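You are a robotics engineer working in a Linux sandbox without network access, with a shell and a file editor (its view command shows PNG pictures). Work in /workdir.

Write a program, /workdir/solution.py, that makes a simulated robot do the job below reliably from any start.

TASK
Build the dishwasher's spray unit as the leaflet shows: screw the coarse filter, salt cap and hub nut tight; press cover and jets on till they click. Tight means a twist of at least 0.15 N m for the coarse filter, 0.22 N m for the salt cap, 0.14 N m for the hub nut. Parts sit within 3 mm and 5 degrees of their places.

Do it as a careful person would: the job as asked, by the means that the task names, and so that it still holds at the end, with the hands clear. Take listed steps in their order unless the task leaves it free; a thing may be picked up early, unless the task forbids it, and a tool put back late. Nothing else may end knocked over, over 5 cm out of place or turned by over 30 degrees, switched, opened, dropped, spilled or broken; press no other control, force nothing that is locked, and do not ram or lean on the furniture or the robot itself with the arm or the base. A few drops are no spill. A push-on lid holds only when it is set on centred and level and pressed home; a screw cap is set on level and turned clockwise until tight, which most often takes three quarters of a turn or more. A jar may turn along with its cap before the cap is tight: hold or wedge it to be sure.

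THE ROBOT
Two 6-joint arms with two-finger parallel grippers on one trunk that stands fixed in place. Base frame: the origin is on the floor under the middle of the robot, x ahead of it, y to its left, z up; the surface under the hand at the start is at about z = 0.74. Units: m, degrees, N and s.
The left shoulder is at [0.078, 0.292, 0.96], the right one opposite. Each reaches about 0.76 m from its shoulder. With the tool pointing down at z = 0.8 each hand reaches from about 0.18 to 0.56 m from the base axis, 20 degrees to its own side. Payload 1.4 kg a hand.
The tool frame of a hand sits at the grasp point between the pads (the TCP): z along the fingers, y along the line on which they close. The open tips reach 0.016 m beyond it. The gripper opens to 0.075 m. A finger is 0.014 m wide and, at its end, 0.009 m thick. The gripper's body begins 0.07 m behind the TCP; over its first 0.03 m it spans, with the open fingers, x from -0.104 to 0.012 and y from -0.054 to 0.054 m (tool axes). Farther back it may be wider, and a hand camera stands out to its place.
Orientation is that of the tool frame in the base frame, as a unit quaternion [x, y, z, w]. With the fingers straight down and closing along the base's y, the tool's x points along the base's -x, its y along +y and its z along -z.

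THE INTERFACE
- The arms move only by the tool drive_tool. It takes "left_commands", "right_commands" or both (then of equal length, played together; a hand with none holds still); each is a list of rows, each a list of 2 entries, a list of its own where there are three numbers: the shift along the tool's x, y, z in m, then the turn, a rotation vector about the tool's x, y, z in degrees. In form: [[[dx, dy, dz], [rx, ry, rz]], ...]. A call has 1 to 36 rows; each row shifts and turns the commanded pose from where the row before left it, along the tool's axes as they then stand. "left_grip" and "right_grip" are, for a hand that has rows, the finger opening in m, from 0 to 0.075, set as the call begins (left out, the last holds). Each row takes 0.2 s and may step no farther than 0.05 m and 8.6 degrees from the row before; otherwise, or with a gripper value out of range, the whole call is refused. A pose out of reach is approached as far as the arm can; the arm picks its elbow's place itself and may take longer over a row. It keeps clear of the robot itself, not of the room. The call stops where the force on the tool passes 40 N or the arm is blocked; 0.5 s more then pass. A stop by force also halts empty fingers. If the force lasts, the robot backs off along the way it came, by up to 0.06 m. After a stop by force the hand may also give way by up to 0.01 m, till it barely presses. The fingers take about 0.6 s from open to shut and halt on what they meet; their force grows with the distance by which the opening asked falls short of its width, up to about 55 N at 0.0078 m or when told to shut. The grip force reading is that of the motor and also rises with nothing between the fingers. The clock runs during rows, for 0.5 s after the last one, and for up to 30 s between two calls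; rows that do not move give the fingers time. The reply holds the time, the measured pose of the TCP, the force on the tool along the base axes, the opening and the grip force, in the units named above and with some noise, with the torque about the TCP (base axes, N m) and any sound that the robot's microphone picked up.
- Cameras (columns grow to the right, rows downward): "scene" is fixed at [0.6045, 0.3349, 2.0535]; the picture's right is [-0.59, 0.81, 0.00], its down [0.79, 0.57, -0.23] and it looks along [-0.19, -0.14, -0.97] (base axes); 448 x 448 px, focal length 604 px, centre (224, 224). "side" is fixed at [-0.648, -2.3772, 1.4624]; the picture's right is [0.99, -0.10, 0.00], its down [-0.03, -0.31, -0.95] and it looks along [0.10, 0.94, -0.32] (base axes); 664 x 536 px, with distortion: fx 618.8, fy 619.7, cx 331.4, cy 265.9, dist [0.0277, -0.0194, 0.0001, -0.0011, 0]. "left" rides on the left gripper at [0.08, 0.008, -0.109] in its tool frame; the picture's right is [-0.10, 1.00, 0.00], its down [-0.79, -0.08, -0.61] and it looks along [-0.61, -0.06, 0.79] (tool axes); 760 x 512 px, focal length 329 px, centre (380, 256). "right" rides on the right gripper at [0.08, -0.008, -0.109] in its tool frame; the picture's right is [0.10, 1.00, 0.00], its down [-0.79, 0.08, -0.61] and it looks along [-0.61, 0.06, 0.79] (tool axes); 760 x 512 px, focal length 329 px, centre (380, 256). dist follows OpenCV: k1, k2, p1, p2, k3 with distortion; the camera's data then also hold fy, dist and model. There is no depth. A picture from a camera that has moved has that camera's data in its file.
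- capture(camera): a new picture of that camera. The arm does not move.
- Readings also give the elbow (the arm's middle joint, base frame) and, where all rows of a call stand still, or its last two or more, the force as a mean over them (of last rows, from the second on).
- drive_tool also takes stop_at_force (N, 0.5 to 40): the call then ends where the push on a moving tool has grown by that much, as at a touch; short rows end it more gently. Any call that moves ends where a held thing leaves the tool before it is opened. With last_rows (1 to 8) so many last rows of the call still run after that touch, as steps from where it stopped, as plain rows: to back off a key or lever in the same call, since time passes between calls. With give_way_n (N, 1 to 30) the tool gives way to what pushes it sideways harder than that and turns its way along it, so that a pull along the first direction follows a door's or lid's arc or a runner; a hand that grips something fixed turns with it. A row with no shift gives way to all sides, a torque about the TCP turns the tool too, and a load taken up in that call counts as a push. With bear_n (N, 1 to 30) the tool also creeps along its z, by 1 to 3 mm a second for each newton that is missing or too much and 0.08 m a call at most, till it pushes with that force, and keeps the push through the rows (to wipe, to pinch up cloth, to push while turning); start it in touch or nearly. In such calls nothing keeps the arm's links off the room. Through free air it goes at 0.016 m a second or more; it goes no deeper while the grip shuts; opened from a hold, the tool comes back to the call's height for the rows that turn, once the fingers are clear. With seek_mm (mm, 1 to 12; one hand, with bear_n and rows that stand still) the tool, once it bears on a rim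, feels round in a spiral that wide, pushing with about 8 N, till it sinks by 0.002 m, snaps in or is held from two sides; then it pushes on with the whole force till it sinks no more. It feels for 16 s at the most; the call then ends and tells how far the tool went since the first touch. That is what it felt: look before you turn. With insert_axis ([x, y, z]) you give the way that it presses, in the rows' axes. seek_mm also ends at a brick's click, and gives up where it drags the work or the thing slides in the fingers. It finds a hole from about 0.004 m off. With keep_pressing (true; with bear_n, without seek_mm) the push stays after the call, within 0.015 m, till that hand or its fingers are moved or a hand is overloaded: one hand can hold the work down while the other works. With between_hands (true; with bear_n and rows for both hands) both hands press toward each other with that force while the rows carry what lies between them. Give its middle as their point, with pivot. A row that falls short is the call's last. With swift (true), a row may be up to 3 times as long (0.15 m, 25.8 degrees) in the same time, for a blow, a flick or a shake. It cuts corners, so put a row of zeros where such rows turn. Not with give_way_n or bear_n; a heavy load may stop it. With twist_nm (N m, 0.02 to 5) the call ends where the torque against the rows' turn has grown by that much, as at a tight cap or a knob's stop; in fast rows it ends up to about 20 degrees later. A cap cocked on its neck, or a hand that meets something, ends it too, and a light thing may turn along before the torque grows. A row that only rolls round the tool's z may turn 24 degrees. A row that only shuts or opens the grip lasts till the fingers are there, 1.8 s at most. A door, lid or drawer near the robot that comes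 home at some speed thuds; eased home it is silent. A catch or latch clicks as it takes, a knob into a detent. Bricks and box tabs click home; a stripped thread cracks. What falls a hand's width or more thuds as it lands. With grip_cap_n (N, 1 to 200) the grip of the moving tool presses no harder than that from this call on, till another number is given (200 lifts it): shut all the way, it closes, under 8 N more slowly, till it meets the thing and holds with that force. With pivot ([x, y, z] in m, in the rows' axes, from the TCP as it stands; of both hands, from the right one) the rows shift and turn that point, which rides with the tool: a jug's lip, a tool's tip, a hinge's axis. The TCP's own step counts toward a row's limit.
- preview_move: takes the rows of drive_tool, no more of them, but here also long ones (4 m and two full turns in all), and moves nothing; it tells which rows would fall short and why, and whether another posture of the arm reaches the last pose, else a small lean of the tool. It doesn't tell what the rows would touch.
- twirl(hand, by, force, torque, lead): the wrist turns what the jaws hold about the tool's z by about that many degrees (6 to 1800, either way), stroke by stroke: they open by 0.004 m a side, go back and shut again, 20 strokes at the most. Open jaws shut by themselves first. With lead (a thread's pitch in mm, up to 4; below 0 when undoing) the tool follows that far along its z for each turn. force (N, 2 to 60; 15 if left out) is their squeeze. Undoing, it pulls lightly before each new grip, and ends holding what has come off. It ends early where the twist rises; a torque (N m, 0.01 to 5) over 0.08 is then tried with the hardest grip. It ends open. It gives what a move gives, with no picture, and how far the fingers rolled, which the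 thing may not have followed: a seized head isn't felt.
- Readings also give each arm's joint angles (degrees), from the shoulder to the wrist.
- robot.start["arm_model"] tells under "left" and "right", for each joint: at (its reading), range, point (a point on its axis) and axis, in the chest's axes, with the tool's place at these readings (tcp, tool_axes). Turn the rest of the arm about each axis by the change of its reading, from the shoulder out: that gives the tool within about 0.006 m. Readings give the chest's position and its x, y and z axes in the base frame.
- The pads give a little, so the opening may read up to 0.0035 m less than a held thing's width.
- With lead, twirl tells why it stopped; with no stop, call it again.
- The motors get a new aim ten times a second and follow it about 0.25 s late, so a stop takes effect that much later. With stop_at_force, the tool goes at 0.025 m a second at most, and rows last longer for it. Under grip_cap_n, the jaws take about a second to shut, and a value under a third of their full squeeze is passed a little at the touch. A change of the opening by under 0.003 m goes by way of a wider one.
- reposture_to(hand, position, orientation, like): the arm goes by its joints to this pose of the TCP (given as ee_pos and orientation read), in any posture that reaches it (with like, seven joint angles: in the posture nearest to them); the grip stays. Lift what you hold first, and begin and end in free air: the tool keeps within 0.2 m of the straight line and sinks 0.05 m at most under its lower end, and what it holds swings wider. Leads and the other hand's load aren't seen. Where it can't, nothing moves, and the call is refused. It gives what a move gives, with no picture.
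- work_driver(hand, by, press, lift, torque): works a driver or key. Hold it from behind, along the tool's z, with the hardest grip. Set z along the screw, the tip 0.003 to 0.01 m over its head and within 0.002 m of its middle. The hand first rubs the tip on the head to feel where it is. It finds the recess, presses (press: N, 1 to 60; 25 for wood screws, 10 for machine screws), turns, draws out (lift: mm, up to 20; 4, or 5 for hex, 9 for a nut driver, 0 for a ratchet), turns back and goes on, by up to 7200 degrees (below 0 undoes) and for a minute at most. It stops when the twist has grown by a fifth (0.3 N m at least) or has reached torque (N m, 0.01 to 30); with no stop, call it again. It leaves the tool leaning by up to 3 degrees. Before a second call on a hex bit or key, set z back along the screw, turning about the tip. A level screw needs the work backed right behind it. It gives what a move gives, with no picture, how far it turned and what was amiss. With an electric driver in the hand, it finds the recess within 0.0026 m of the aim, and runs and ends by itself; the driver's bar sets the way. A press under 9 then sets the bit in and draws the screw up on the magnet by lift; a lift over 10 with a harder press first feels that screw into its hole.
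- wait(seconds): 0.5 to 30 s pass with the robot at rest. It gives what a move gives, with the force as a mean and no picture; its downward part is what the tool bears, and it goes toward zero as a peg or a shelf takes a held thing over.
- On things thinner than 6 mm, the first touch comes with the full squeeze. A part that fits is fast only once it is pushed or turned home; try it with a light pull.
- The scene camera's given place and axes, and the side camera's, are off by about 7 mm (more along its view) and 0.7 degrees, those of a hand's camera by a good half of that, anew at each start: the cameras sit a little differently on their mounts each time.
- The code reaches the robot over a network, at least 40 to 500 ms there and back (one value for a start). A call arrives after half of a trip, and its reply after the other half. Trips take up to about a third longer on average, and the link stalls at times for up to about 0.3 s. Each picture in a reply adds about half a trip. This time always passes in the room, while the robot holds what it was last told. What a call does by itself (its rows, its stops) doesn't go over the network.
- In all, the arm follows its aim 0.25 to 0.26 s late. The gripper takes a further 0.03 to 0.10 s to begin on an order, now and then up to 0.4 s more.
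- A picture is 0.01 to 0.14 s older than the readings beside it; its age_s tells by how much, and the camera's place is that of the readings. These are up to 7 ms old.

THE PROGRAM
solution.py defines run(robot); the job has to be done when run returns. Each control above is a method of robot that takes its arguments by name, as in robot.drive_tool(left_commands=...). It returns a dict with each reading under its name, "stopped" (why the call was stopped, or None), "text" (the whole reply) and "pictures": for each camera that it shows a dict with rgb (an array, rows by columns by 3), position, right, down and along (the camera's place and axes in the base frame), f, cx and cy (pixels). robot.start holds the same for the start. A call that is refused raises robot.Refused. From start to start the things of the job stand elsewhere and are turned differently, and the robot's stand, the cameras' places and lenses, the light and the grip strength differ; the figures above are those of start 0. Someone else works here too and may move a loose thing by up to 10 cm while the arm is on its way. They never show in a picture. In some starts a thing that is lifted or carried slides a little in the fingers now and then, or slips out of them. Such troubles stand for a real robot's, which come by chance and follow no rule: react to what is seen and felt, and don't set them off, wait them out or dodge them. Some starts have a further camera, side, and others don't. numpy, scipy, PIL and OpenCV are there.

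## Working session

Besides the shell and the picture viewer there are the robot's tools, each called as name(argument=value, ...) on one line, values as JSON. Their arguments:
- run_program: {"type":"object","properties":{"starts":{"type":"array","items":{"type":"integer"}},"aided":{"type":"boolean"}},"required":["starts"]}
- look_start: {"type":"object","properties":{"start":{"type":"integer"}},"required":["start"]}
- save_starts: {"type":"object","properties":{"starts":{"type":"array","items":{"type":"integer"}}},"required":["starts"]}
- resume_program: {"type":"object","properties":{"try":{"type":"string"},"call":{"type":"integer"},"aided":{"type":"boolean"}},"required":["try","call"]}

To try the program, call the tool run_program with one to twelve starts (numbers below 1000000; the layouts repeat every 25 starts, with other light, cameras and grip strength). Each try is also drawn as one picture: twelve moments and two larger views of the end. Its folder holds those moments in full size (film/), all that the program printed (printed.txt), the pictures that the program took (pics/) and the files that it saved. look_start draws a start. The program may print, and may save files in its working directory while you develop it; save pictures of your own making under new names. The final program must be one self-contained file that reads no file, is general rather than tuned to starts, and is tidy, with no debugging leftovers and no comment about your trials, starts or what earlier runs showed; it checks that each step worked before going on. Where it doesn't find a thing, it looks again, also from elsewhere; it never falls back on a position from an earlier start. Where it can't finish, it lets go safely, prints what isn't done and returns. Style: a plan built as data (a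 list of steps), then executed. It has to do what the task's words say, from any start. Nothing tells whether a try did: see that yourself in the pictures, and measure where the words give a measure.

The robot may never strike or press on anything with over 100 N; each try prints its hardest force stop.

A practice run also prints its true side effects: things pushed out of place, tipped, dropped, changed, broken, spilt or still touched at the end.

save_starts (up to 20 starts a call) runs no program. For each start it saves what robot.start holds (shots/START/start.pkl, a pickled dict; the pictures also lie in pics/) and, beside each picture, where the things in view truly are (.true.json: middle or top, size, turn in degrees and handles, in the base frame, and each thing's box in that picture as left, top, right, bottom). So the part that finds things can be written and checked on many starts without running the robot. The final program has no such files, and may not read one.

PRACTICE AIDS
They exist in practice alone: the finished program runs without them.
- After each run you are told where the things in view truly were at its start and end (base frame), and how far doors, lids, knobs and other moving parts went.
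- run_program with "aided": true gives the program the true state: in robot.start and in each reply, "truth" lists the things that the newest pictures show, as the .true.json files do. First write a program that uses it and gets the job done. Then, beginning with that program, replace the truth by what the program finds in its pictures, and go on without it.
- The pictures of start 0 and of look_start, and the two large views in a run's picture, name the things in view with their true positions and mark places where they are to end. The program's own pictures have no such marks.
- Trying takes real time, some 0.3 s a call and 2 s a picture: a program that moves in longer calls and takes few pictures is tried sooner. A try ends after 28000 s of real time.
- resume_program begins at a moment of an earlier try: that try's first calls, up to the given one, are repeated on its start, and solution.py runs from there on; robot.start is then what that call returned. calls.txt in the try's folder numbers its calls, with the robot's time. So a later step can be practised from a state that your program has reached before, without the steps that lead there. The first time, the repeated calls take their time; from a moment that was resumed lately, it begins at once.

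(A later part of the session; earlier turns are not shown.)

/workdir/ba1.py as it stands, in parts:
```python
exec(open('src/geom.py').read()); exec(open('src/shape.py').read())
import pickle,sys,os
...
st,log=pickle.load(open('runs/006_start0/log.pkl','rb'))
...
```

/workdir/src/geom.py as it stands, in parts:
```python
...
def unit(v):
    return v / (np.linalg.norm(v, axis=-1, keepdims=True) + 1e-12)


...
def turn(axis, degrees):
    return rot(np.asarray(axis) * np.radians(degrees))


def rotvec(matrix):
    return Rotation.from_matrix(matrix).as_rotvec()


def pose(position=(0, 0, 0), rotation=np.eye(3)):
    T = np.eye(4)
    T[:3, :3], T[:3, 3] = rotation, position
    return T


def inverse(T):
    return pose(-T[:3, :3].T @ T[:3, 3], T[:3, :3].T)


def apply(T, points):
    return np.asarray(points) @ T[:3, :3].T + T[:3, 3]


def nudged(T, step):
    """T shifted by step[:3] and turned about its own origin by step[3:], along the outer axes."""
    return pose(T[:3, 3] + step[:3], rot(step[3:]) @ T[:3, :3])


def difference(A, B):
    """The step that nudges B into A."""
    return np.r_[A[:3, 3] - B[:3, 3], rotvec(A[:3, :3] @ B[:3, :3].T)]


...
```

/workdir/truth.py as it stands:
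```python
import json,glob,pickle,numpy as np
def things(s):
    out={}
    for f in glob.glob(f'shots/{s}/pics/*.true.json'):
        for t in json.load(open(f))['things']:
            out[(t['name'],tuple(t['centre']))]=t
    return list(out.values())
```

View /workdir/tmp/a.png

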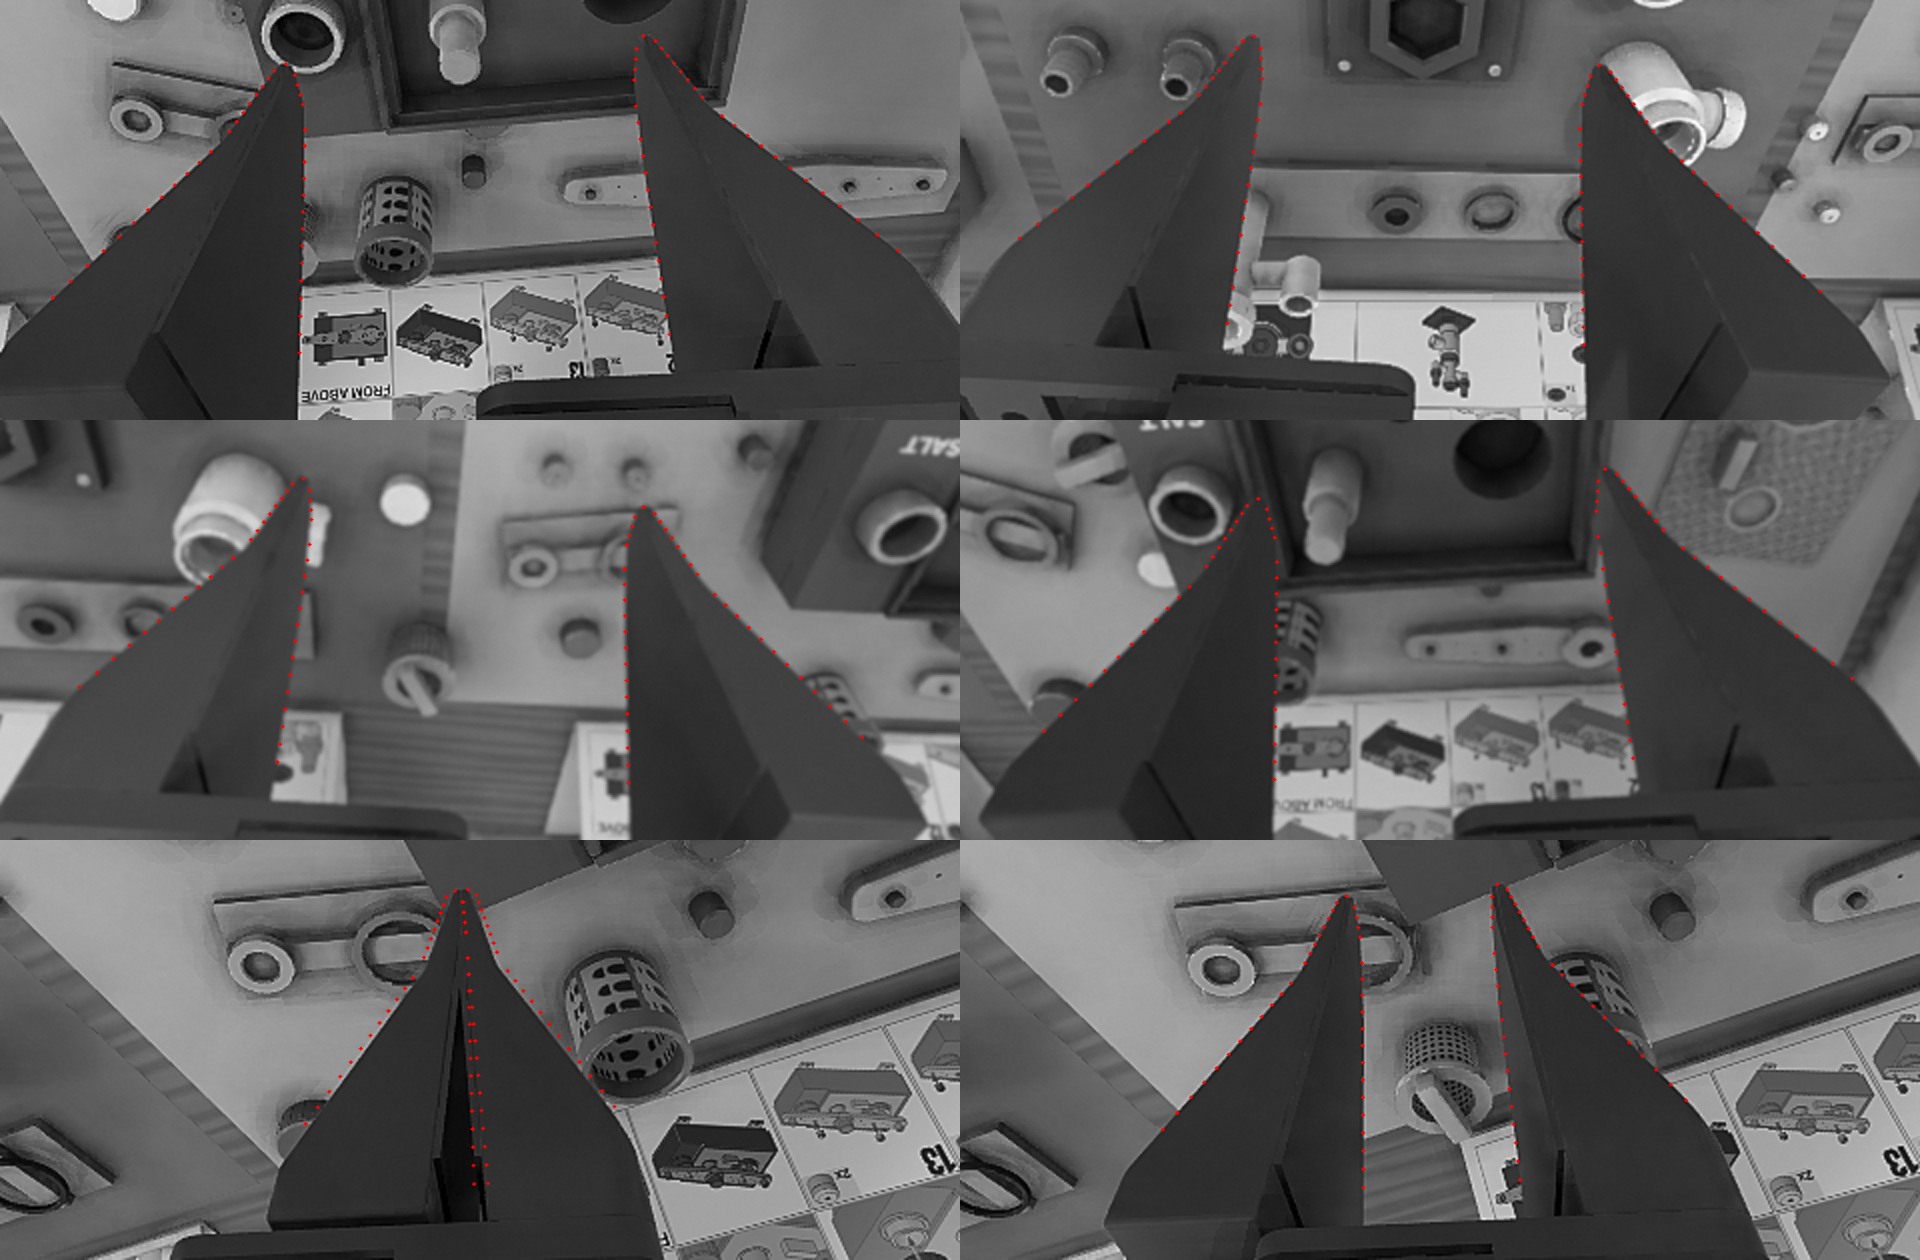

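```bash
cd /workdir; cp src/shape.py shape_old.py; sed -i "s#src/shape.py#shape_old.py#" ba1.py
cat > src/shape.py <<'EOF'


# ---------------------------------------------------------------- shapes of things

# A cue weighs lightness, red against green and yellow against blue so that a thing stands out from its ground.
ANY, LIGHT, DARK, GREY = (0, 0, 0), (1, 0, 0), (-1, 0, 0), (0, -0.5, -2)


class Shape:
    """A thing as a camera sees it: points along its edges, and solids that hide what lies behind.

    An edge point has a tangent, the normals of its two faces, the radius of its rounding and a cue. It
    counts where it is part of the outline or, if it is a crease, wherever one of its faces is seen.
    """

    def __init__(self):
        self.edges = np.zeros((0, 17))
        self.tubes, self.boxes = [], []

    def edge(self, points, tangent, one, other, bevel=0.0, cue=ANY, crease=False):
        rows = np.zeros((len(points), 17))
        rows[:, 0:3] = points - bevel * (np.asarray(one) + other)
        rows[:, 3:6], rows[:, 6:9], rows[:, 9:12], rows[:, 12:] = tangent, one, other, (bevel, crease, *cue)
        self.edges = np.vstack([self.edges, rows])

    def circle(self, centre, radius, face=1, hole=False, count=48, **look):
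        """The upper (face 1) or lower (face -1) rim of an upright cylinder or hole."""
        angles = (np.arange(count) + 0.5) * 2 * np.pi / count
        out = np.c_[np.cos(angles), np.sin(angles), np.zeros(count)]
        self.edge(centre + radius * out, np.cross(Z, out), face * Z, -out if hole else out, **look)

    def line(self, start, end, one, other, count=20, **look):
        start, end = np.array(start), np.array(end)
        self.edge(start + np.linspace(0.06, 0.94, count)[:, None] * (end - start), unit(end - start), one, other, **look)

    def cylinder(self, radius, low, high, xy=(0, 0), bore=0.0, bevel=0.0005, cue=ANY, count=48, foot=True):
        self.circle((*xy, high), radius, count=count, bevel=bevel, cue=cue)
        if foot:
            self.circle((*xy, low), radius, face=-1, count=count, bevel=bevel, cue=cue)
        heights = np.linspace(low, high, 3 + min(10, int(count * (high - low) / (6 * radius))))[1:-1]
        for side in (1, -1):
            self.edge([(*xy, z) for z in heights], side * Z, np.zeros(3), np.zeros(3), bevel=radius, cue=cue)
        self.tubes.append((*xy, bore, radius, low, high))
        return self

    def block(self, low, high, count=10, **look):
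        corners = np.array([low, high])
        for a, b, c in ((0, 1, 2), (1, 2, 0), (2, 0, 1)):
            for i, j in ((0, 0), (0, 1), (1, 0), (1, 1)):
                ends = corners.copy()
                ends[:, b], ends[:, c] = corners[i, b], corners[j, c]
                self.line(*ends, (2 * i - 1) * np.eye(3)[b], (2 * j - 1) * np.eye(3)[c],
                          count=int(count * np.ptp(ends[:, a]) / np.ptp(corners, axis=0).max() + 0.5), **look)
        self.boxes.append(corners)

    def outline(self, eye):
        """The edge points as they lie for an eye there, the way out of the thing at each, and which of them show."""
        core, tangent, one, other = np.hsplit(self.edges[:, :12], 4)
        bevel = self.edges[:, 12:13]
        ray = core - eye
        across = ray - np.sum(ray * tangent, 1, keepdims=True) * tangent
        out = unit(np.cross(tangent, ray))
        flank = ~one.any(1)
        fronts = (np.sum(one * ray, 1) < 0).astype(int) + (np.sum(other * ray, 1) < 0)
        creased = (fronts == 2) & (self.edges[:, 13] > 0)
        out *= np.where(flank | (np.sum(out * np.where(creased[:, None], other, one + other), 1) > 0), 1, -1)[:, None]
        sine = np.clip(bevel / np.linalg.norm(across, axis=1, keepdims=True), 0, 0.99)
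        lean = np.where(creased[:, None], unit(one + other), out * np.sqrt(1 - sine ** 2) - unit(across) * sine)
        return core + bevel * lean, out, flank | (fronts == 1) | creased

    def hides(self, eye, points, margin=0.0):
        """Which of the points the thing's solids hide from the eye."""
        ray = points - eye
        ray = np.where(np.abs(ray) < 1e-9, 1e-9, ray)
        hidden = np.zeros(len(points), bool)
        for low, high in self.boxes:
            a, b = (low - margin - eye) / ray, (high + margin - eye) / ray
            hidden |= np.maximum(np.minimum(a, b).max(1), 0) < np.minimum(np.maximum(a, b).min(1), 1)
        for x, y, bore, radius, low, high in self.tubes:
            a, b = (low - margin - eye[2]) / ray[:, 2], (high + margin - eye[2]) / ray[:, 2]
            enter, leave = np.maximum(np.minimum(a, b), 0), np.minimum(np.maximum(a, b), 1)
            offset, flat = eye[:2] - (x, y), ray[:, :2]
            nearest = np.clip(-(flat @ offset) / np.sum(flat * flat, 1), enter, leave)
            near, first, last = (np.linalg.norm(offset + t[:, None] * flat, axis=1) for t in (nearest, enter, leave))
            hidden |= (enter < leave) & (near < radius + margin) & (np.maximum(first, last) > bore - margin)
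        return hidden

    def distance(self, points):
        """How far each point lies outside the thing's solids."""
        nearest = np.full(points.shape[:-1], np.inf)
        for low, high in self.boxes:
            beyond = np.maximum(low - points, points - high)
            nearest = np.minimum(nearest, np.linalg.norm(np.maximum(beyond, 0), axis=-1) + np.minimum(beyond.max(-1), 0))
        for x, y, _, radius, low, high in self.tubes:
            side = np.hypot(points[..., 0] - x, points[..., 1] - y) - radius
            end = np.maximum(low - points[..., 2], points[..., 2] - high)
            outside = np.hypot(np.maximum(side, 0), np.maximum(end, 0))
            nearest = np.minimum(nearest, outside + np.minimum(np.maximum(side, end), 0))
        return nearest
EOF
cat > src/models.py <<'EOF'


# The tub's frame stands on the bench under the post, with y toward the sump. Each part's frame is under its middle.
BENCH = 0.74
NECK, SUMP, DRAIN = (0, -0.078), (0, 0.095), (-0.036, 0.040)
FLOOR, DECK, RIM, NECK_TOP, SHOULDER, POST_TOP = 0.056, 0.075, 0.0815, 0.0935, 0.098, 0.132
PEGS = (0.130, 0.072)


def tub_shape():
    shape, side, near, step, far = Shape(), 0.075, -0.110, -0.050, 0.150
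    for s in (1, -1):
        shape.line((s * side, near, DECK), (s * side, step - 0.003, DECK), Z, s * X, 12, cue=DARK)
        shape.line((s * side, step, RIM), (s * side, far, RIM), Z, s * X, 36, cue=DARK, bevel=0.0027)
        shape.line((s * side, near, 0.015), (s * side, near, DECK), -Y, s * X, 6, cue=DARK)
        shape.boxes.append(np.sort([(s * 0.0735, step, 0), (s * 0.067, far - 0.0015, RIM - 0.0015)], axis=0))
    shape.line((-side, near, DECK), (side, near, DECK), Z, -Y, 28, cue=DARK)
    shape.line((-side, far, RIM), (side, far, RIM), Z, Y, 28, cue=DARK, bevel=0.0027)
    shape.boxes += [np.array(box) for box in (
        ((-side, near, 0), (side, step, DECK)), ((-side, step, 0), (side, far, FLOOR)),
        ((-0.0735, step, 0), (0.0735, step + 0.008, RIM - 0.0015)),
        ((-0.0735, far - 0.008, 0), (0.0735, far - 0.0015, RIM - 0.0015)))]
    shape.cylinder(0.0201, DECK, NECK_TOP, NECK, bevel=0.0017, cue=LIGHT, foot=False)
    shape.circle((*NECK, NECK_TOP), 0.016, hole=True, crease=True, cue=LIGHT)
    shape.cylinder(0.014, FLOOR, SHOULDER, bevel=0.0015, cue=LIGHT, foot=False, count=32)
    shape.cylinder(0.009, SHOULDER - 0.003, POST_TOP, bevel=0.0007, cue=LIGHT, foot=False, count=32)
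    shape.circle((*SUMP, FLOOR), 0.0284, hole=True, crease=True, cue=LIGHT)
    shape.circle((*DRAIN, FLOOR), 0.0095, hole=True, crease=True, cue=LIGHT, count=24)
    return shape


# One finger's outline as its own camera sees it, in the tool's frame with the fingers shut.
FINGER = np.array([(-44.0, 1.65, -28), (-7.8, -0.2, 15), (4.7, 0.1, 16.3), (5.6, 2.6, 16), (5.7, 7.3, -11.3), (6.4, 22.8, -50)]) / 1000


def finger_corners(width, side):
    return (FINGER + (0, width / 2, 0)) * (1, side, 1)


def fingers_shape(width):
    shape = Shape()
    for side in (1, -1):
        corners = finger_corners(width, side)
        for start, end, count in zip(corners, corners[1:], (13, 4, 1, 8, 12)):
            points = start + np.arange(1, count + 1)[:, None] / (count + 2 if count > 12 else count + 1) * (end - start)
            shape.edge(points, side * unit(end - start), np.zeros(3), np.zeros(3), cue=DARK)
    return shape


TUB = tub_shape()
EOF
cat > src/vision.py <<'EOF'


# ---------------------------------------------------------------- pictures

OPPONENT = np.float32([(1 / 3, 1 / 3, 1 / 3), (1, -1, 0), (0.5, 0.5, -1)])


def spread(shift, degrees):
    """A covariance for a pose: shift in mm and turn in degrees, each as one number or one for each axis."""
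    return np.diag(np.r_[np.ones(3) * shift / 1000, np.radians(np.ones(3) * degrees)] ** 2 + 1e-12)


def reframed(covariance, rotation):
    both = np.kron(np.eye(2), rotation)
    return both @ covariance @ both.T


def sample(image, pixels):
    flat = pixels.astype(np.float32).reshape(len(pixels), -1, 2)
    return cv2.remap(image, flat, None, cv2.INTER_LINEAR, borderMode=cv2.BORDER_REPLICATE).reshape(pixels.shape[:-1] + image.shape[2:])


def contrast(step, cue):
    """How well colour steps (inside minus outside) agree with the cues; with no cue, any step counts."""
    return np.where(cue.any(-1), np.sum(step * cue, -1), np.linalg.norm(step * (1, 1.3, 1.3), axis=-1))


@dataclass
class Fit:
    pose: np.ndarray
    information: np.ndarray = None
    share: float = 0.0
    count: int = 0

    def good(self, share=0.6, count=12):
        return self.share >= share and self.count >= count


class Picture:
    """A hand camera's picture, with the pose of that camera and the pixels that the hand leaves free."""

    def __init__(self, shot, camera, mount, width, balance):
        self.f, self.centre = shot["f"], np.array([shot["cx"], shot["cy"]]) - 0.5
        self.rgb = shot["rgb"].astype(np.float32) * np.float32(balance)
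        self.colour = self.rgb @ OPPONENT.T
        self.camera = mount
        hand = np.zeros(self.rgb.shape[:2], np.uint8)
        for side in (1, -1):
            beyond = np.array([(0.006, 0.026, -0.060), (0.006, 0.026, -0.085), (-0.06, 0.002, -0.085), (-0.06, 0.002, -0.04)])
            corners = np.vstack([finger_corners(width, side), (beyond + (0, width / 2, 0)) * (1, side, 1)])
            cv2.fillPoly(hand, [np.int32(self.project(corners) + 0.5)], 1)
        rail = self.project([(0.006, -0.07, -0.058), (0.006, 0.07, -0.058), (0.006, 0.07, -0.1), (0.006, -0.07, -0.1)])
        cv2.fillPoly(hand, [np.int32(rail)], 1)
        self.free = cv2.dilate(hand, np.ones((7, 7), np.uint8)) == 0
        self.free[:2] = self.free[430:] = self.free[:, :2] = self.free[:, -2:] = False
        self.camera = camera

    def project(self, points):
        local = apply(inverse(self.camera), points)
        return local[..., :2] / np.maximum(local[..., 2:], 0.005) * self.f + self.centre

    def shows(self, pixels):
        whole = np.clip(pixels + 0.5, 0, np.array(self.free.shape[::-1]) - 1).astype(int)
        return self.free[whole[..., 1], whole[..., 0]]

    def on_plane(self, pixels, height):
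        rays = np.c_[(np.atleast_2d(pixels) - self.centre) / self.f, np.ones(len(np.atleast_2d(pixels)))] @ self.camera[:3, :3].T
        return self.camera[:3, 3] + rays * (height - self.camera[2, 3]) / np.minimum(rays[:, 2:], -1e-3)

    def edges(self, shape, at, others=(), masked=True):
        """The shape's edge points that should show: their indices, places, pixels and outward normals in the picture."""
        eye = apply(inverse(at), self.camera[:3, 3])
        local, out, seen = shape.outline(eye)
        seen &= ~shape.hides(eye, local + 0.0008 * out + 0.002 * unit(eye - local))
        points = apply(at, local)
        pixels = self.project(points)
        if masked:
            seen &= self.shows(pixels)
        for other, there in others:
            back = inverse(there)
            seen[seen] = ~other.hides(apply(back, self.camera[:3, 3]), apply(back, points[seen]), 0.001)
        index = np.flatnonzero(seen)
        along = unit(self.project(apply(at, local[index] + 1e-4 * shape.edges[index, 3:6])) - pixels[index])
        normals = along[:, ::-1] * (-1, 1)
        outward = self.project(apply(at, local[index] + 1e-4 * out[index])) - pixels[index]
        return index, points[index], pixels[index], normals * np.sign(np.sum(normals * outward, 1, keepdims=True))

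    def probe(self, pixels, normals, offsets):
        """The colours across each edge point at these offsets, averaged a little along the edge."""
        along = normals[:, ::-1] * (-1, 1)
        line = pixels[:, None] + offsets[:, None] * normals[:, None]
        return sum(sample(self.colour, line + step * along[:, None]) for step in (-1.2, 0, 1.2)) / 3

    def sweep(self, shape, at, reach, others=(), masked=True):
        """Slides the shape's outline over the picture, up to reach pixels: the best score and its shift."""
        index, _, pixels, normals = self.edges(shape, at, others, masked)
        if len(index) < 8:
            return 0.0, np.zeros(2)
        keep = slice(None, None, 1 + len(index) // 110)
        pixels, normals, cues = pixels[keep], normals[keep], shape.edges[index[keep], 14:]
        steps = np.linspace(-reach, reach, 2 * min(15, int(reach / 1.5 + 0.99)) + 1)
        shifts = np.stack(np.meshgrid(steps, steps), -1).reshape(-1, 2)
        gap = max(1.8, reach / 15)
        moved = pixels[:, None] + shifts
        step = sample(self.colour, moved - gap * normals[:, None]) - sample(self.colour, moved + gap * normals[:, None])
        strength = np.maximum(contrast(step, cues[:, None]), 0)
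        score = np.mean(strength / (strength + 25) * (self.shows(moved) if masked else 1), 0)
        best = np.argmax(score * (1 - 0.1 * np.sum(shifts ** 2, 1) / max(reach, 1) ** 2))
        return score[best], shifts[best]

    def fit(self, shape, start, covariance, others=(), reach=0.0, masked=True, guess=None):
        """The pose near start (known to within covariance) at which the shape's edges lie on the picture's."""
        at, stiffness, bias = start if guess is None else guess, np.linalg.inv(covariance), 0.0
        prior = np.block([[stiffness, np.zeros((6, 1))], [np.zeros((1, 6)), 1 / 0.25 ** 2]])
        shift = self.sweep(shape, at, reach, others, masked)[1] if reach else np.zeros(2)
        for span in (7, 5, 4, 3, 2.5, 2, 2) if reach else (4, 3, 2.5, 2, 2):
            index, points, pixels, normals = self.edges(shape, at, others, masked)
            if len(index) < 6:
                return Fit(start)
            offsets = np.arange(-span - 1.5, span + 1.6, 0.5)
            colours = self.probe(pixels + shift, normals, offsets)
            strength = contrast(colours[:, :-4] - colours[:, 4:], shape.edges[index, None, 14:])
            before, middle, after = strength[:, :-2], strength[:, 1:-1], strength[:, 2:]
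            peaks = np.where((middle >= before) & (middle > after), np.maximum(middle, 0), 0)
            best = np.arange(len(index)), np.argmax(np.sqrt(peaks) * np.exp(-(offsets[3:-3] / span) ** 2), 1)
            fine = 0.25 * (before[best] - after[best]) / (before[best] - 2 * middle[best] + after[best] - 1e-6)
            gaps = offsets[3:-3][best[1]] + np.clip(fine, -0.25, 0.25) + normals @ shift - bias
            clear = np.clip((peaks[best] - 4) / 16, 0, 1)

            local = apply(inverse(self.camera), points)
            slope = np.c_[normals, -np.sum(normals * local[:, :2], 1) / local[:, 2]] * self.f / local[:, 2:] @ self.camera[:3, :3].T
            jacobian = np.c_[slope, np.cross(points - at[:3, 3], slope), np.ones(len(index))]
            misses, error = gaps - normals @ shift, np.r_[difference(at, start), bias]
            for _ in range(3):
                weights = clear / (1 + (misses / (0.35 * span)) ** 2) ** 2 / 0.7 ** 2
                normal = jacobian.T @ (weights[:, None] * jacobian)
                step = np.linalg.solve(normal + prior, jacobian.T @ (weights * gaps) - prior @ error)
                misses = gaps - jacobian @ step
            at, bias, shift = nudged(at, step[:6]), bias + step[6], np.zeros(2)
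        hits = (np.abs(misses) < 1.0) & (clear > 0.15)
        information = normal[:6, :6] - np.outer(normal[:6, 6], normal[:6, 6]) / (normal[6, 6] + prior[6, 6])
        return Fit(at, information, hits.mean(), int(hits.sum()))

    def plan(self, image, frame, height, low, high, cell):
        """An image of this picture as seen from straight above on a level plane, and where it is valid."""
        xs, ys = (np.arange(a, b, cell) for a, b in zip(low, high))
        grid = np.stack([*np.meshgrid(xs, ys, indexing="ij"), np.full((len(xs), len(ys)), height)], -1)
        points = apply(frame, grid)
        pixels = self.project(points)
        steep = unit(self.camera[:3, 3] - points)[..., 2] > 0.45
        return sample(image, pixels), self.shows(pixels) & steep, points


def ring_mean(image, valid, inner, outer, cell):
    """The mean of a plan view over a ring around each cell, and the share of that ring that is valid."""
    size = int(outer / cell + 1)
    radius = np.hypot(*np.mgrid[-size:size + 1, -size:size + 1]) * cell
    kernel = np.float32(np.clip((outer - radius) / cell + 0.5, 0, 1) * (np.clip((radius - inner) / cell + 0.5, 0, 1) if inner else 1))
    total, share = (cv2.filter2D(np.float32(a), -1, kernel / kernel.sum(), borderType=cv2.BORDER_CONSTANT) for a in (image * valid, valid))
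    return total / np.maximum(share, 0.05), share


def peaks_of(score, least, apart, most):
    """The cells of the highest peaks of a score, apart cells from each other."""
    score, found = score.copy(), []
    while len(found) < most and score.max() > least:
        i, j = np.unravel_index(np.argmax(score), score.shape)
        found.append((i, j))
        score[max(0, i - apart):i + apart + 1, max(0, j - apart):j + apart + 1] = least
    return found


def find_tub(picture):
    """Looks for the salt neck, a light ring with dark inside and around it, and turns the tub's outline about it."""
    cell, fits = 0.002, []
    light, valid, points = picture.plan(np.log(picture.colour[..., 0] + 10), pose(), BENCH + NECK_TOP, (0.1, -0.7), (0.8, 0.7), cell)
    (inside, _), (ring, seen), (around, _) = (ring_mean(light, valid, *band, cell) for band in ((0, 0.012), (0.016, 0.020), (0.025, 0.031)))
    for i, j in peaks_of((ring - np.maximum(inside, around)) * (seen > 0.6), 0.12, 10, 3):
        starts = [pose(points[i, j] - turn(Z, angle) @ (*NECK, NECK_TOP), turn(Z, angle)) for angle in range(-90, 90, 4)]
        start = max(starts, key=lambda at: picture.sweep(TUB, at, 6)[0])
        fit = picture.fit(TUB, start, spread(10, 3), reach=8)
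        fits.append(picture.fit(TUB, start, spread(10, 3), reach=4, guess=fit.pose))
    return max(fits, key=lambda fit: fit.count * fit.share, default=Fit(pose()))
EOF
sed -i '1s/^/from dataclasses import dataclass, field\n\n/' src/geom.py
cat > dev.py <<'EOF'
import pickle,sys,glob,time,os
for _m in ('geom','shape','models','vision'): exec(compile(open(f'/workdir/src/{_m}.py').read(),f'src/{_m}.py','exec'))
np.set_printoptions(precision=2,suppress=True,linewidth=200)
def read(pic): return pose(pic['position'],Rotation.from_matrix(np.array([pic['right'],pic['down'],pic['along']]).T).as_matrix())
def MOUNT(h):
    s=1 if h=='left' else -1
    return pose((.08,s*.00786,-.109),Rotation.from_matrix([[-s*.0974,-.787,-.6092],[.99525,-s*.0772,-s*.0594],[0,-.6121,.7908]]).as_matrix())
def canvas(pic,z=1,gain=1): return cv2.resize(np.clip(pic.rgb[:,:,::-1]*gain,0,255).astype('uint8'),None,fx=z,fy=z,interpolation=cv2.INTER_CUBIC)
def draw(im,pic,shape,at,others=(),col=(0,255,0),z=1,masked=True):
    for u in pic.edges(shape,at,others,masked)[2]: cv2.circle(im,np.int32(((u+.5)*z-.5)*16),12,col,-1,cv2.LINE_AA,4)
def montage(ims,cols,name='tmp/a.png'):
    h=max(i.shape[0] for i in ims); w=max(i.shape[1] for i in ims)
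    ims=[cv2.copyMakeBorder(i,0,h-i.shape[0],0,w-i.shape[1],cv2.BORDER_CONSTANT) for i in ims]
    while len(ims)%cols: ims.append(ims[0]*0)
    cv2.imwrite('/workdir/'+name,np.vstack([np.hstack(ims[i:i+cols]) for i in range(0,len(ims),cols)]))
EOF
cat > t_tub.py <<'EOF'
from dev import *
from truth import things
out={}
for s in range(40):
    st=pickle.load(open(f'shots/{s}/start.pkl','rb'))
    for h in('left','right'):
        t0=time.time()
        M=MOUNT(h); p=Picture(st['pictures'][h],M,M,.075,(1,1,1))
        f=p.fit(fingers_shape(.075),pose(),spread(4,.3),reach=30,masked=False); M2=inverse(f.pose)@M
        p=Picture(st['pictures'][h],read(st['pictures'][h])@inverse(M)@M2,M2,.075,(1,1,1))
        g=find_tub(p)
        print(s,h,'fingers %.2f'%f.share,'tub %.2f %d'%(g.share,g.count),g.pose[:3,3]*1000,np.degrees(rotvec(g.pose[:3,:3])),'%.1fs'%(time.time()-t0))
        out[s,h]=(M2,p.camera,g.pose,g.share,g.count)
pickle.dump(out,open('tmp/tubs.pkl','wb'))
EOF
python3 t_tub.py
```

```text
0 left fingers 0.91 tub 1.00 305 [358.3  167.63 739.03] [-2.53  0.25 -0.66] 1.0s
0 right fingers 0.97 tub 0.65 92 [436.02 117.65 732.38] [ -1.15  -0.71 -77.75] 0.9s
1 left fingers 0.88 tub 0.98 307 [345.46 179.26 732.38] [-1.85  2.71  1.91] 1.0s
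1 right fingers 0.99 tub 0.61 123 [ 353.18 -341.37  763.84] [ -1.08  -1.19 -70.69] 0.9s
2 left fingers 0.95 tub 0.97 331 [309.3  166.66 736.61] [-2.7  -0.46  1.38] 0.9s
2 right fingers 0.93 tub 0.96 165 [295.75 186.16 742.74] [0.56 2.76 0.4 ] 0.9s
3 left fingers 0.89 tub 0.95 255 [477.84  88.14 747.09] [-0.65 -1.93  1.34] 0.9s
3 right fingers 0.97 tub 0.79 81 [ 520.43 -345.96  763.56] [  0.28  -5.52 -19.08] 0.9s
4 left fingers 0.93 tub 0.27 55 [579.82 214.61 740.74] [  1.89  -1.12 -67.25] 0.8s
4 right fingers 0.96 tub 0.92 248 [324.07  31.65 732.88] [-0.88  0.49 -2.95] 0.8s
5 left fingers 0.95 tub 0.97 321 [343.02 165.65 734.82] [ 3.76  4.6  -0.01] 0.8s
5 right fingers 0.95 tub 0.67 99 [423.13  86.2  751.02] [  2.93   2.02 -90.61] 0.9s
6 left fingers 1.00 tub 0.64 94 [220.32  10.96 743.78] [ 3.24  3.8  85.5 ] 0.9s
6 right fingers 0.95 tub 0.95 252 [292.72  88.51 742.  ] [0.65 1.84 2.13] 0.9s
7 left fingers 0.53 tub 0.98 262 [418.36  54.22 736.97] [-5.07 -1.03  3.93] 0.8s
7 right fingers 0.96 tub 0.82 114 [482.09   7.93 734.49] [ -1.75   1.66 -89.73] 0.8s
8 left fingers 0.91 tub 0.97 275 [376.82 167.71 733.91] [-0.58  4.23 -3.24] 0.8s
8 right fingers 0.96 tub 0.94 275 [411.02 186.1  732.53] [-1.09 -0.65  1.33] 0.9s
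9 left fingers 0.51 tub 0.98 259 [398.52 147.84 743.03] [0.6  1.46 1.69] 0.8s
9 right fingers 0.92 tub 0.94 275 [391.96 149.53 744.03] [1.42 1.5  2.68] 0.8s
10 left fingers 0.95 tub 0.62 92 [243.99   8.6  749.1 ] [-0.5   2.93 79.57] 0.8s
10 right fingers 1.00 tub 0.96 218 [340.97  79.   736.01] [-0.66 -0.85 -3.75] 0.8s
11 left fingers 0.86 tub 0.97 290 [410.44  72.49 740.32] [-1.32  0.14 -1.45] 0.8s
11 right fingers 0.97 tub 0.72 92 [ 475.3  -334.58  755.98] [  1.37  -1.05 -39.86] 0.8s
12 left fingers 0.92 tub 0.94 266 [404.48  88.86 733.49] [ 1.28 -0.7  -2.71] 0.9s
12 right fingers 0.97 tub 0.59 127 [ 392.6  -386.22  762.66] [ -4.11  -1.77 -80.83] 0.9s
13 left fingers 0.92 tub 0.99 331 [311.74 179.5  738.91] [-0.7  -2.03  5.06] 0.9s
13 right fingers 0.95 tub 0.74 119 [306.83 196.84 745.1 ] [-0.99  1.28  0.14] 0.8s
14 left fingers 0.79 tub 0.92 229 [423.56 121.51 744.17] [-1.63 -2.29  0.66] 0.8s
14 right fingers 0.97 tub 0.72 100 [497.78  69.9  745.34] [  1.57   1.04 -87.72] 0.9s
15 left fingers 0.84 tub 0.98 309 [403.34  71.92 738.02] [-3.2   0.78  3.67] 0.9s
15 right fingers 0.99 tub 0.97 269 [398.62  89.48 738.  ] [-0.21 -0.29  2.61] 0.8s
16 left fingers 0.99 tub 0.95 260 [458.   116.61 747.01] [-3.07  1.82  0.36] 0.8s
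16 right fingers 0.96 tub 0.98 268 [436.6  141.61 731.7 ] [-0.4   1.44  3.08] 0.9s
17 left fingers 0.82 tub 0.98 307 [418.84 177.57 741.3 ] [-1.02 -1.4   1.79] 0.9s
17 right fingers 0.97 tub 0.99 264 [381.42 191.04 738.75] [0.68 3.05 2.83] 0.9s
18 left fingers 0.96 tub 0.95 315 [314.3   70.03 739.4 ] [-1.37 -0.97 -3.36] 0.8s
18 right fingers 0.96 tub 0.92 266 [312.25  94.88 744.88] [ 1.56  0.37 -0.68] 0.8s
19 left fingers 0.83 tub 0.97 298 [419.33 158.1  740.48] [-2.48 -1.45 -4.55] 0.9s
19 right fingers 0.92 tub 0.70 86 [ 404.65 -326.98  774.82] [  3.8   -1.35 -77.03] 0.8s
20 left fingers 0.74 tub 0.94 286 [407.47  78.25 737.78] [-0.53  1.   -1.69] 0.8s
20 right fingers 0.51 tub 0.41 135 [ 383.91 -425.83  768.39] [ -1.35   2.11 -82.29] 0.8s
21 left fingers 0.96 tub 0.72 94 [271.54  66.62 728.83] [ 1.14 -0.78 86.58] 0.8s
21 right fingers 0.96 tub 0.95 275 [346.46 134.3  735.15] [-0.59  1.03  2.4 ] 0.9s
22 left fingers 0.97 tub 0.00 0 [0. 0. 0.] [0. 0. 0.] 0.2s
22 right fingers 0.86 tub 0.63 94 [ 295.99 -193.51  732.67] [-1.69 -3.62 73.38] 0.8s
23 left fingers 0.91 tub 0.99 274 [432.06  35.11 745.41] [-0.99 -1.59  2.92] 0.9s
23 right fingers 0.99 tub 0.97 271 [432.21  45.1  751.74] [ 1.45 -3.46 -0.75] 0.9s
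24 left fingers 0.96 tub 0.75 96 [274.47  81.19 729.49] [ 2.84  0.7  79.09] 0.8s
24 right fingers 0.92 tub 0.97 287 [351.17 138.88 742.28] [ 1.04  2.44 -0.15] 0.8s
25 left fingers 0.92 tub 0.93 311 [358.45 167.89 737.14] [-2.7   0.32 -0.69] 0.9s
25 right fingers 0.95 tub 0.98 292 [354.48 179.14 734.06] [-1.26  0.35  2.05] 0.9s
26 left fingers 0.87 tub 0.95 266 [373.06 178.25 747.  ] [-1.9  -0.03  1.87] 0.9s
26 right fingers 0.96 tub 0.97 239 [365.74 194.32 740.71] [ 0.   -2.92  1.89] 0.8s
27 left fingers 0.96 tub 0.71 92 [251.41 118.1  737.83] [-1.71 -1.9  85.79] 0.9s
27 right fingers 0.93 tub 0.79 92 [231.51 149.48 743.53] [ 2.07  1.68 60.35] 0.9s
28 left fingers 0.53 tub 0.77 92 [548.22  23.94 750.01] [ -0.44  -1.78 -69.86] 0.8s
28 right fingers 0.95 tub 0.71 91 [555.55  21.06 752.4 ] [  3.2    0.16 -90.41] 0.8s
29 left fingers 0.92 tub 0.30 53 [615.37 -88.29 739.05] [ -2.27  -1.58 -80.65] 0.9s
29 right fingers 0.99 tub 0.92 257 [326.79  28.69 733.29] [-0.88  0.69 -3.05] 0.9s
30 left fingers 0.92 tub 0.97 316 [342.6  164.41 732.41] [3.84 5.16 0.12] 0.9s
30 right fingers 0.95 tub 0.99 268 [341.27 159.46 756.17] [3.21 0.12 3.5 ] 0.9s
31 left fingers 0.95 tub 0.97 327 [300.16 113.04 732.6 ] [3.09 3.81 1.96] 0.9s
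31 right fingers 0.99 tub 0.97 276 [294.65  88.77 742.38] [0.75 1.77 2.01] 0.9s
32 left fingers 0.83 tub 0.99 299 [411.35  54.45 745.33] [-5.14 -1.34  3.4 ] 0.9s
32 right fingers 0.96 tub 0.93 262 [404.9   89.08 737.42] [0.37 1.38 0.38] 0.9s
33 left fingers 0.89 tub 0.94 272 [377.05 166.83 734.28] [-0.61  4.28 -3.38] 0.9s
33 right fingers 0.96 tub 0.66 100 [ 393.57 -342.86  760.8 ] [  0.59   1.88 -81.39] 0.9s
34 left fingers 0.79 tub 0.97 298 [403.15 143.71 734.1 ] [0.37 2.24 1.91] 0.9s
34 right fingers 0.54 tub 0.95 172 [386.13 142.86 753.73] [1.06 0.53 2.78] 0.9s
35 left fingers 0.92 tub 0.68 90 [240.93  -5.95 749.94] [-0.83  3.33 87.45] 0.8s
35 right fingers 0.92 tub 0.81 91 [267.83  41.74 732.54] [-1.01 -0.6  62.38] 0.8s
36 left fingers 0.82 tub 0.97 285 [408.3   73.36 739.5 ] [-1.19  0.47 -1.33] 0.9s
36 right fingers 0.96 tub 0.98 287 [394.97  96.3  738.08] [-0.58 -1.22  5.31] 0.9s
37 left fingers 0.97 tub 0.68 98 [318.44  32.47 723.22] [ 1.64 -1.88 78.01] 0.9s
37 right fingers 0.58 tub 0.55 120 [ 402.22 -380.94  762.54] [ -2.92  -2.92 -80.08] 0.9s
38 left fingers 1.00 tub 0.96 330 [317.53 180.92 737.01] [ 0.1  -2.26  4.9 ] 0.9s
38 right fingers 1.00 tub 0.99 269 [304.22 199.04 749.14] [ 2.14  1.33 -0.18] 0.9s
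39 left fingers 0.50 tub 0.96 278 [416.84 118.11 752.35] [-2.63 -2.19  1.  ] 0.8s
39 right fingers 0.57 tub 0.96 278 [427.05 145.97 740.68] [ 1.64 -0.24 -1.73] 0.9s
```

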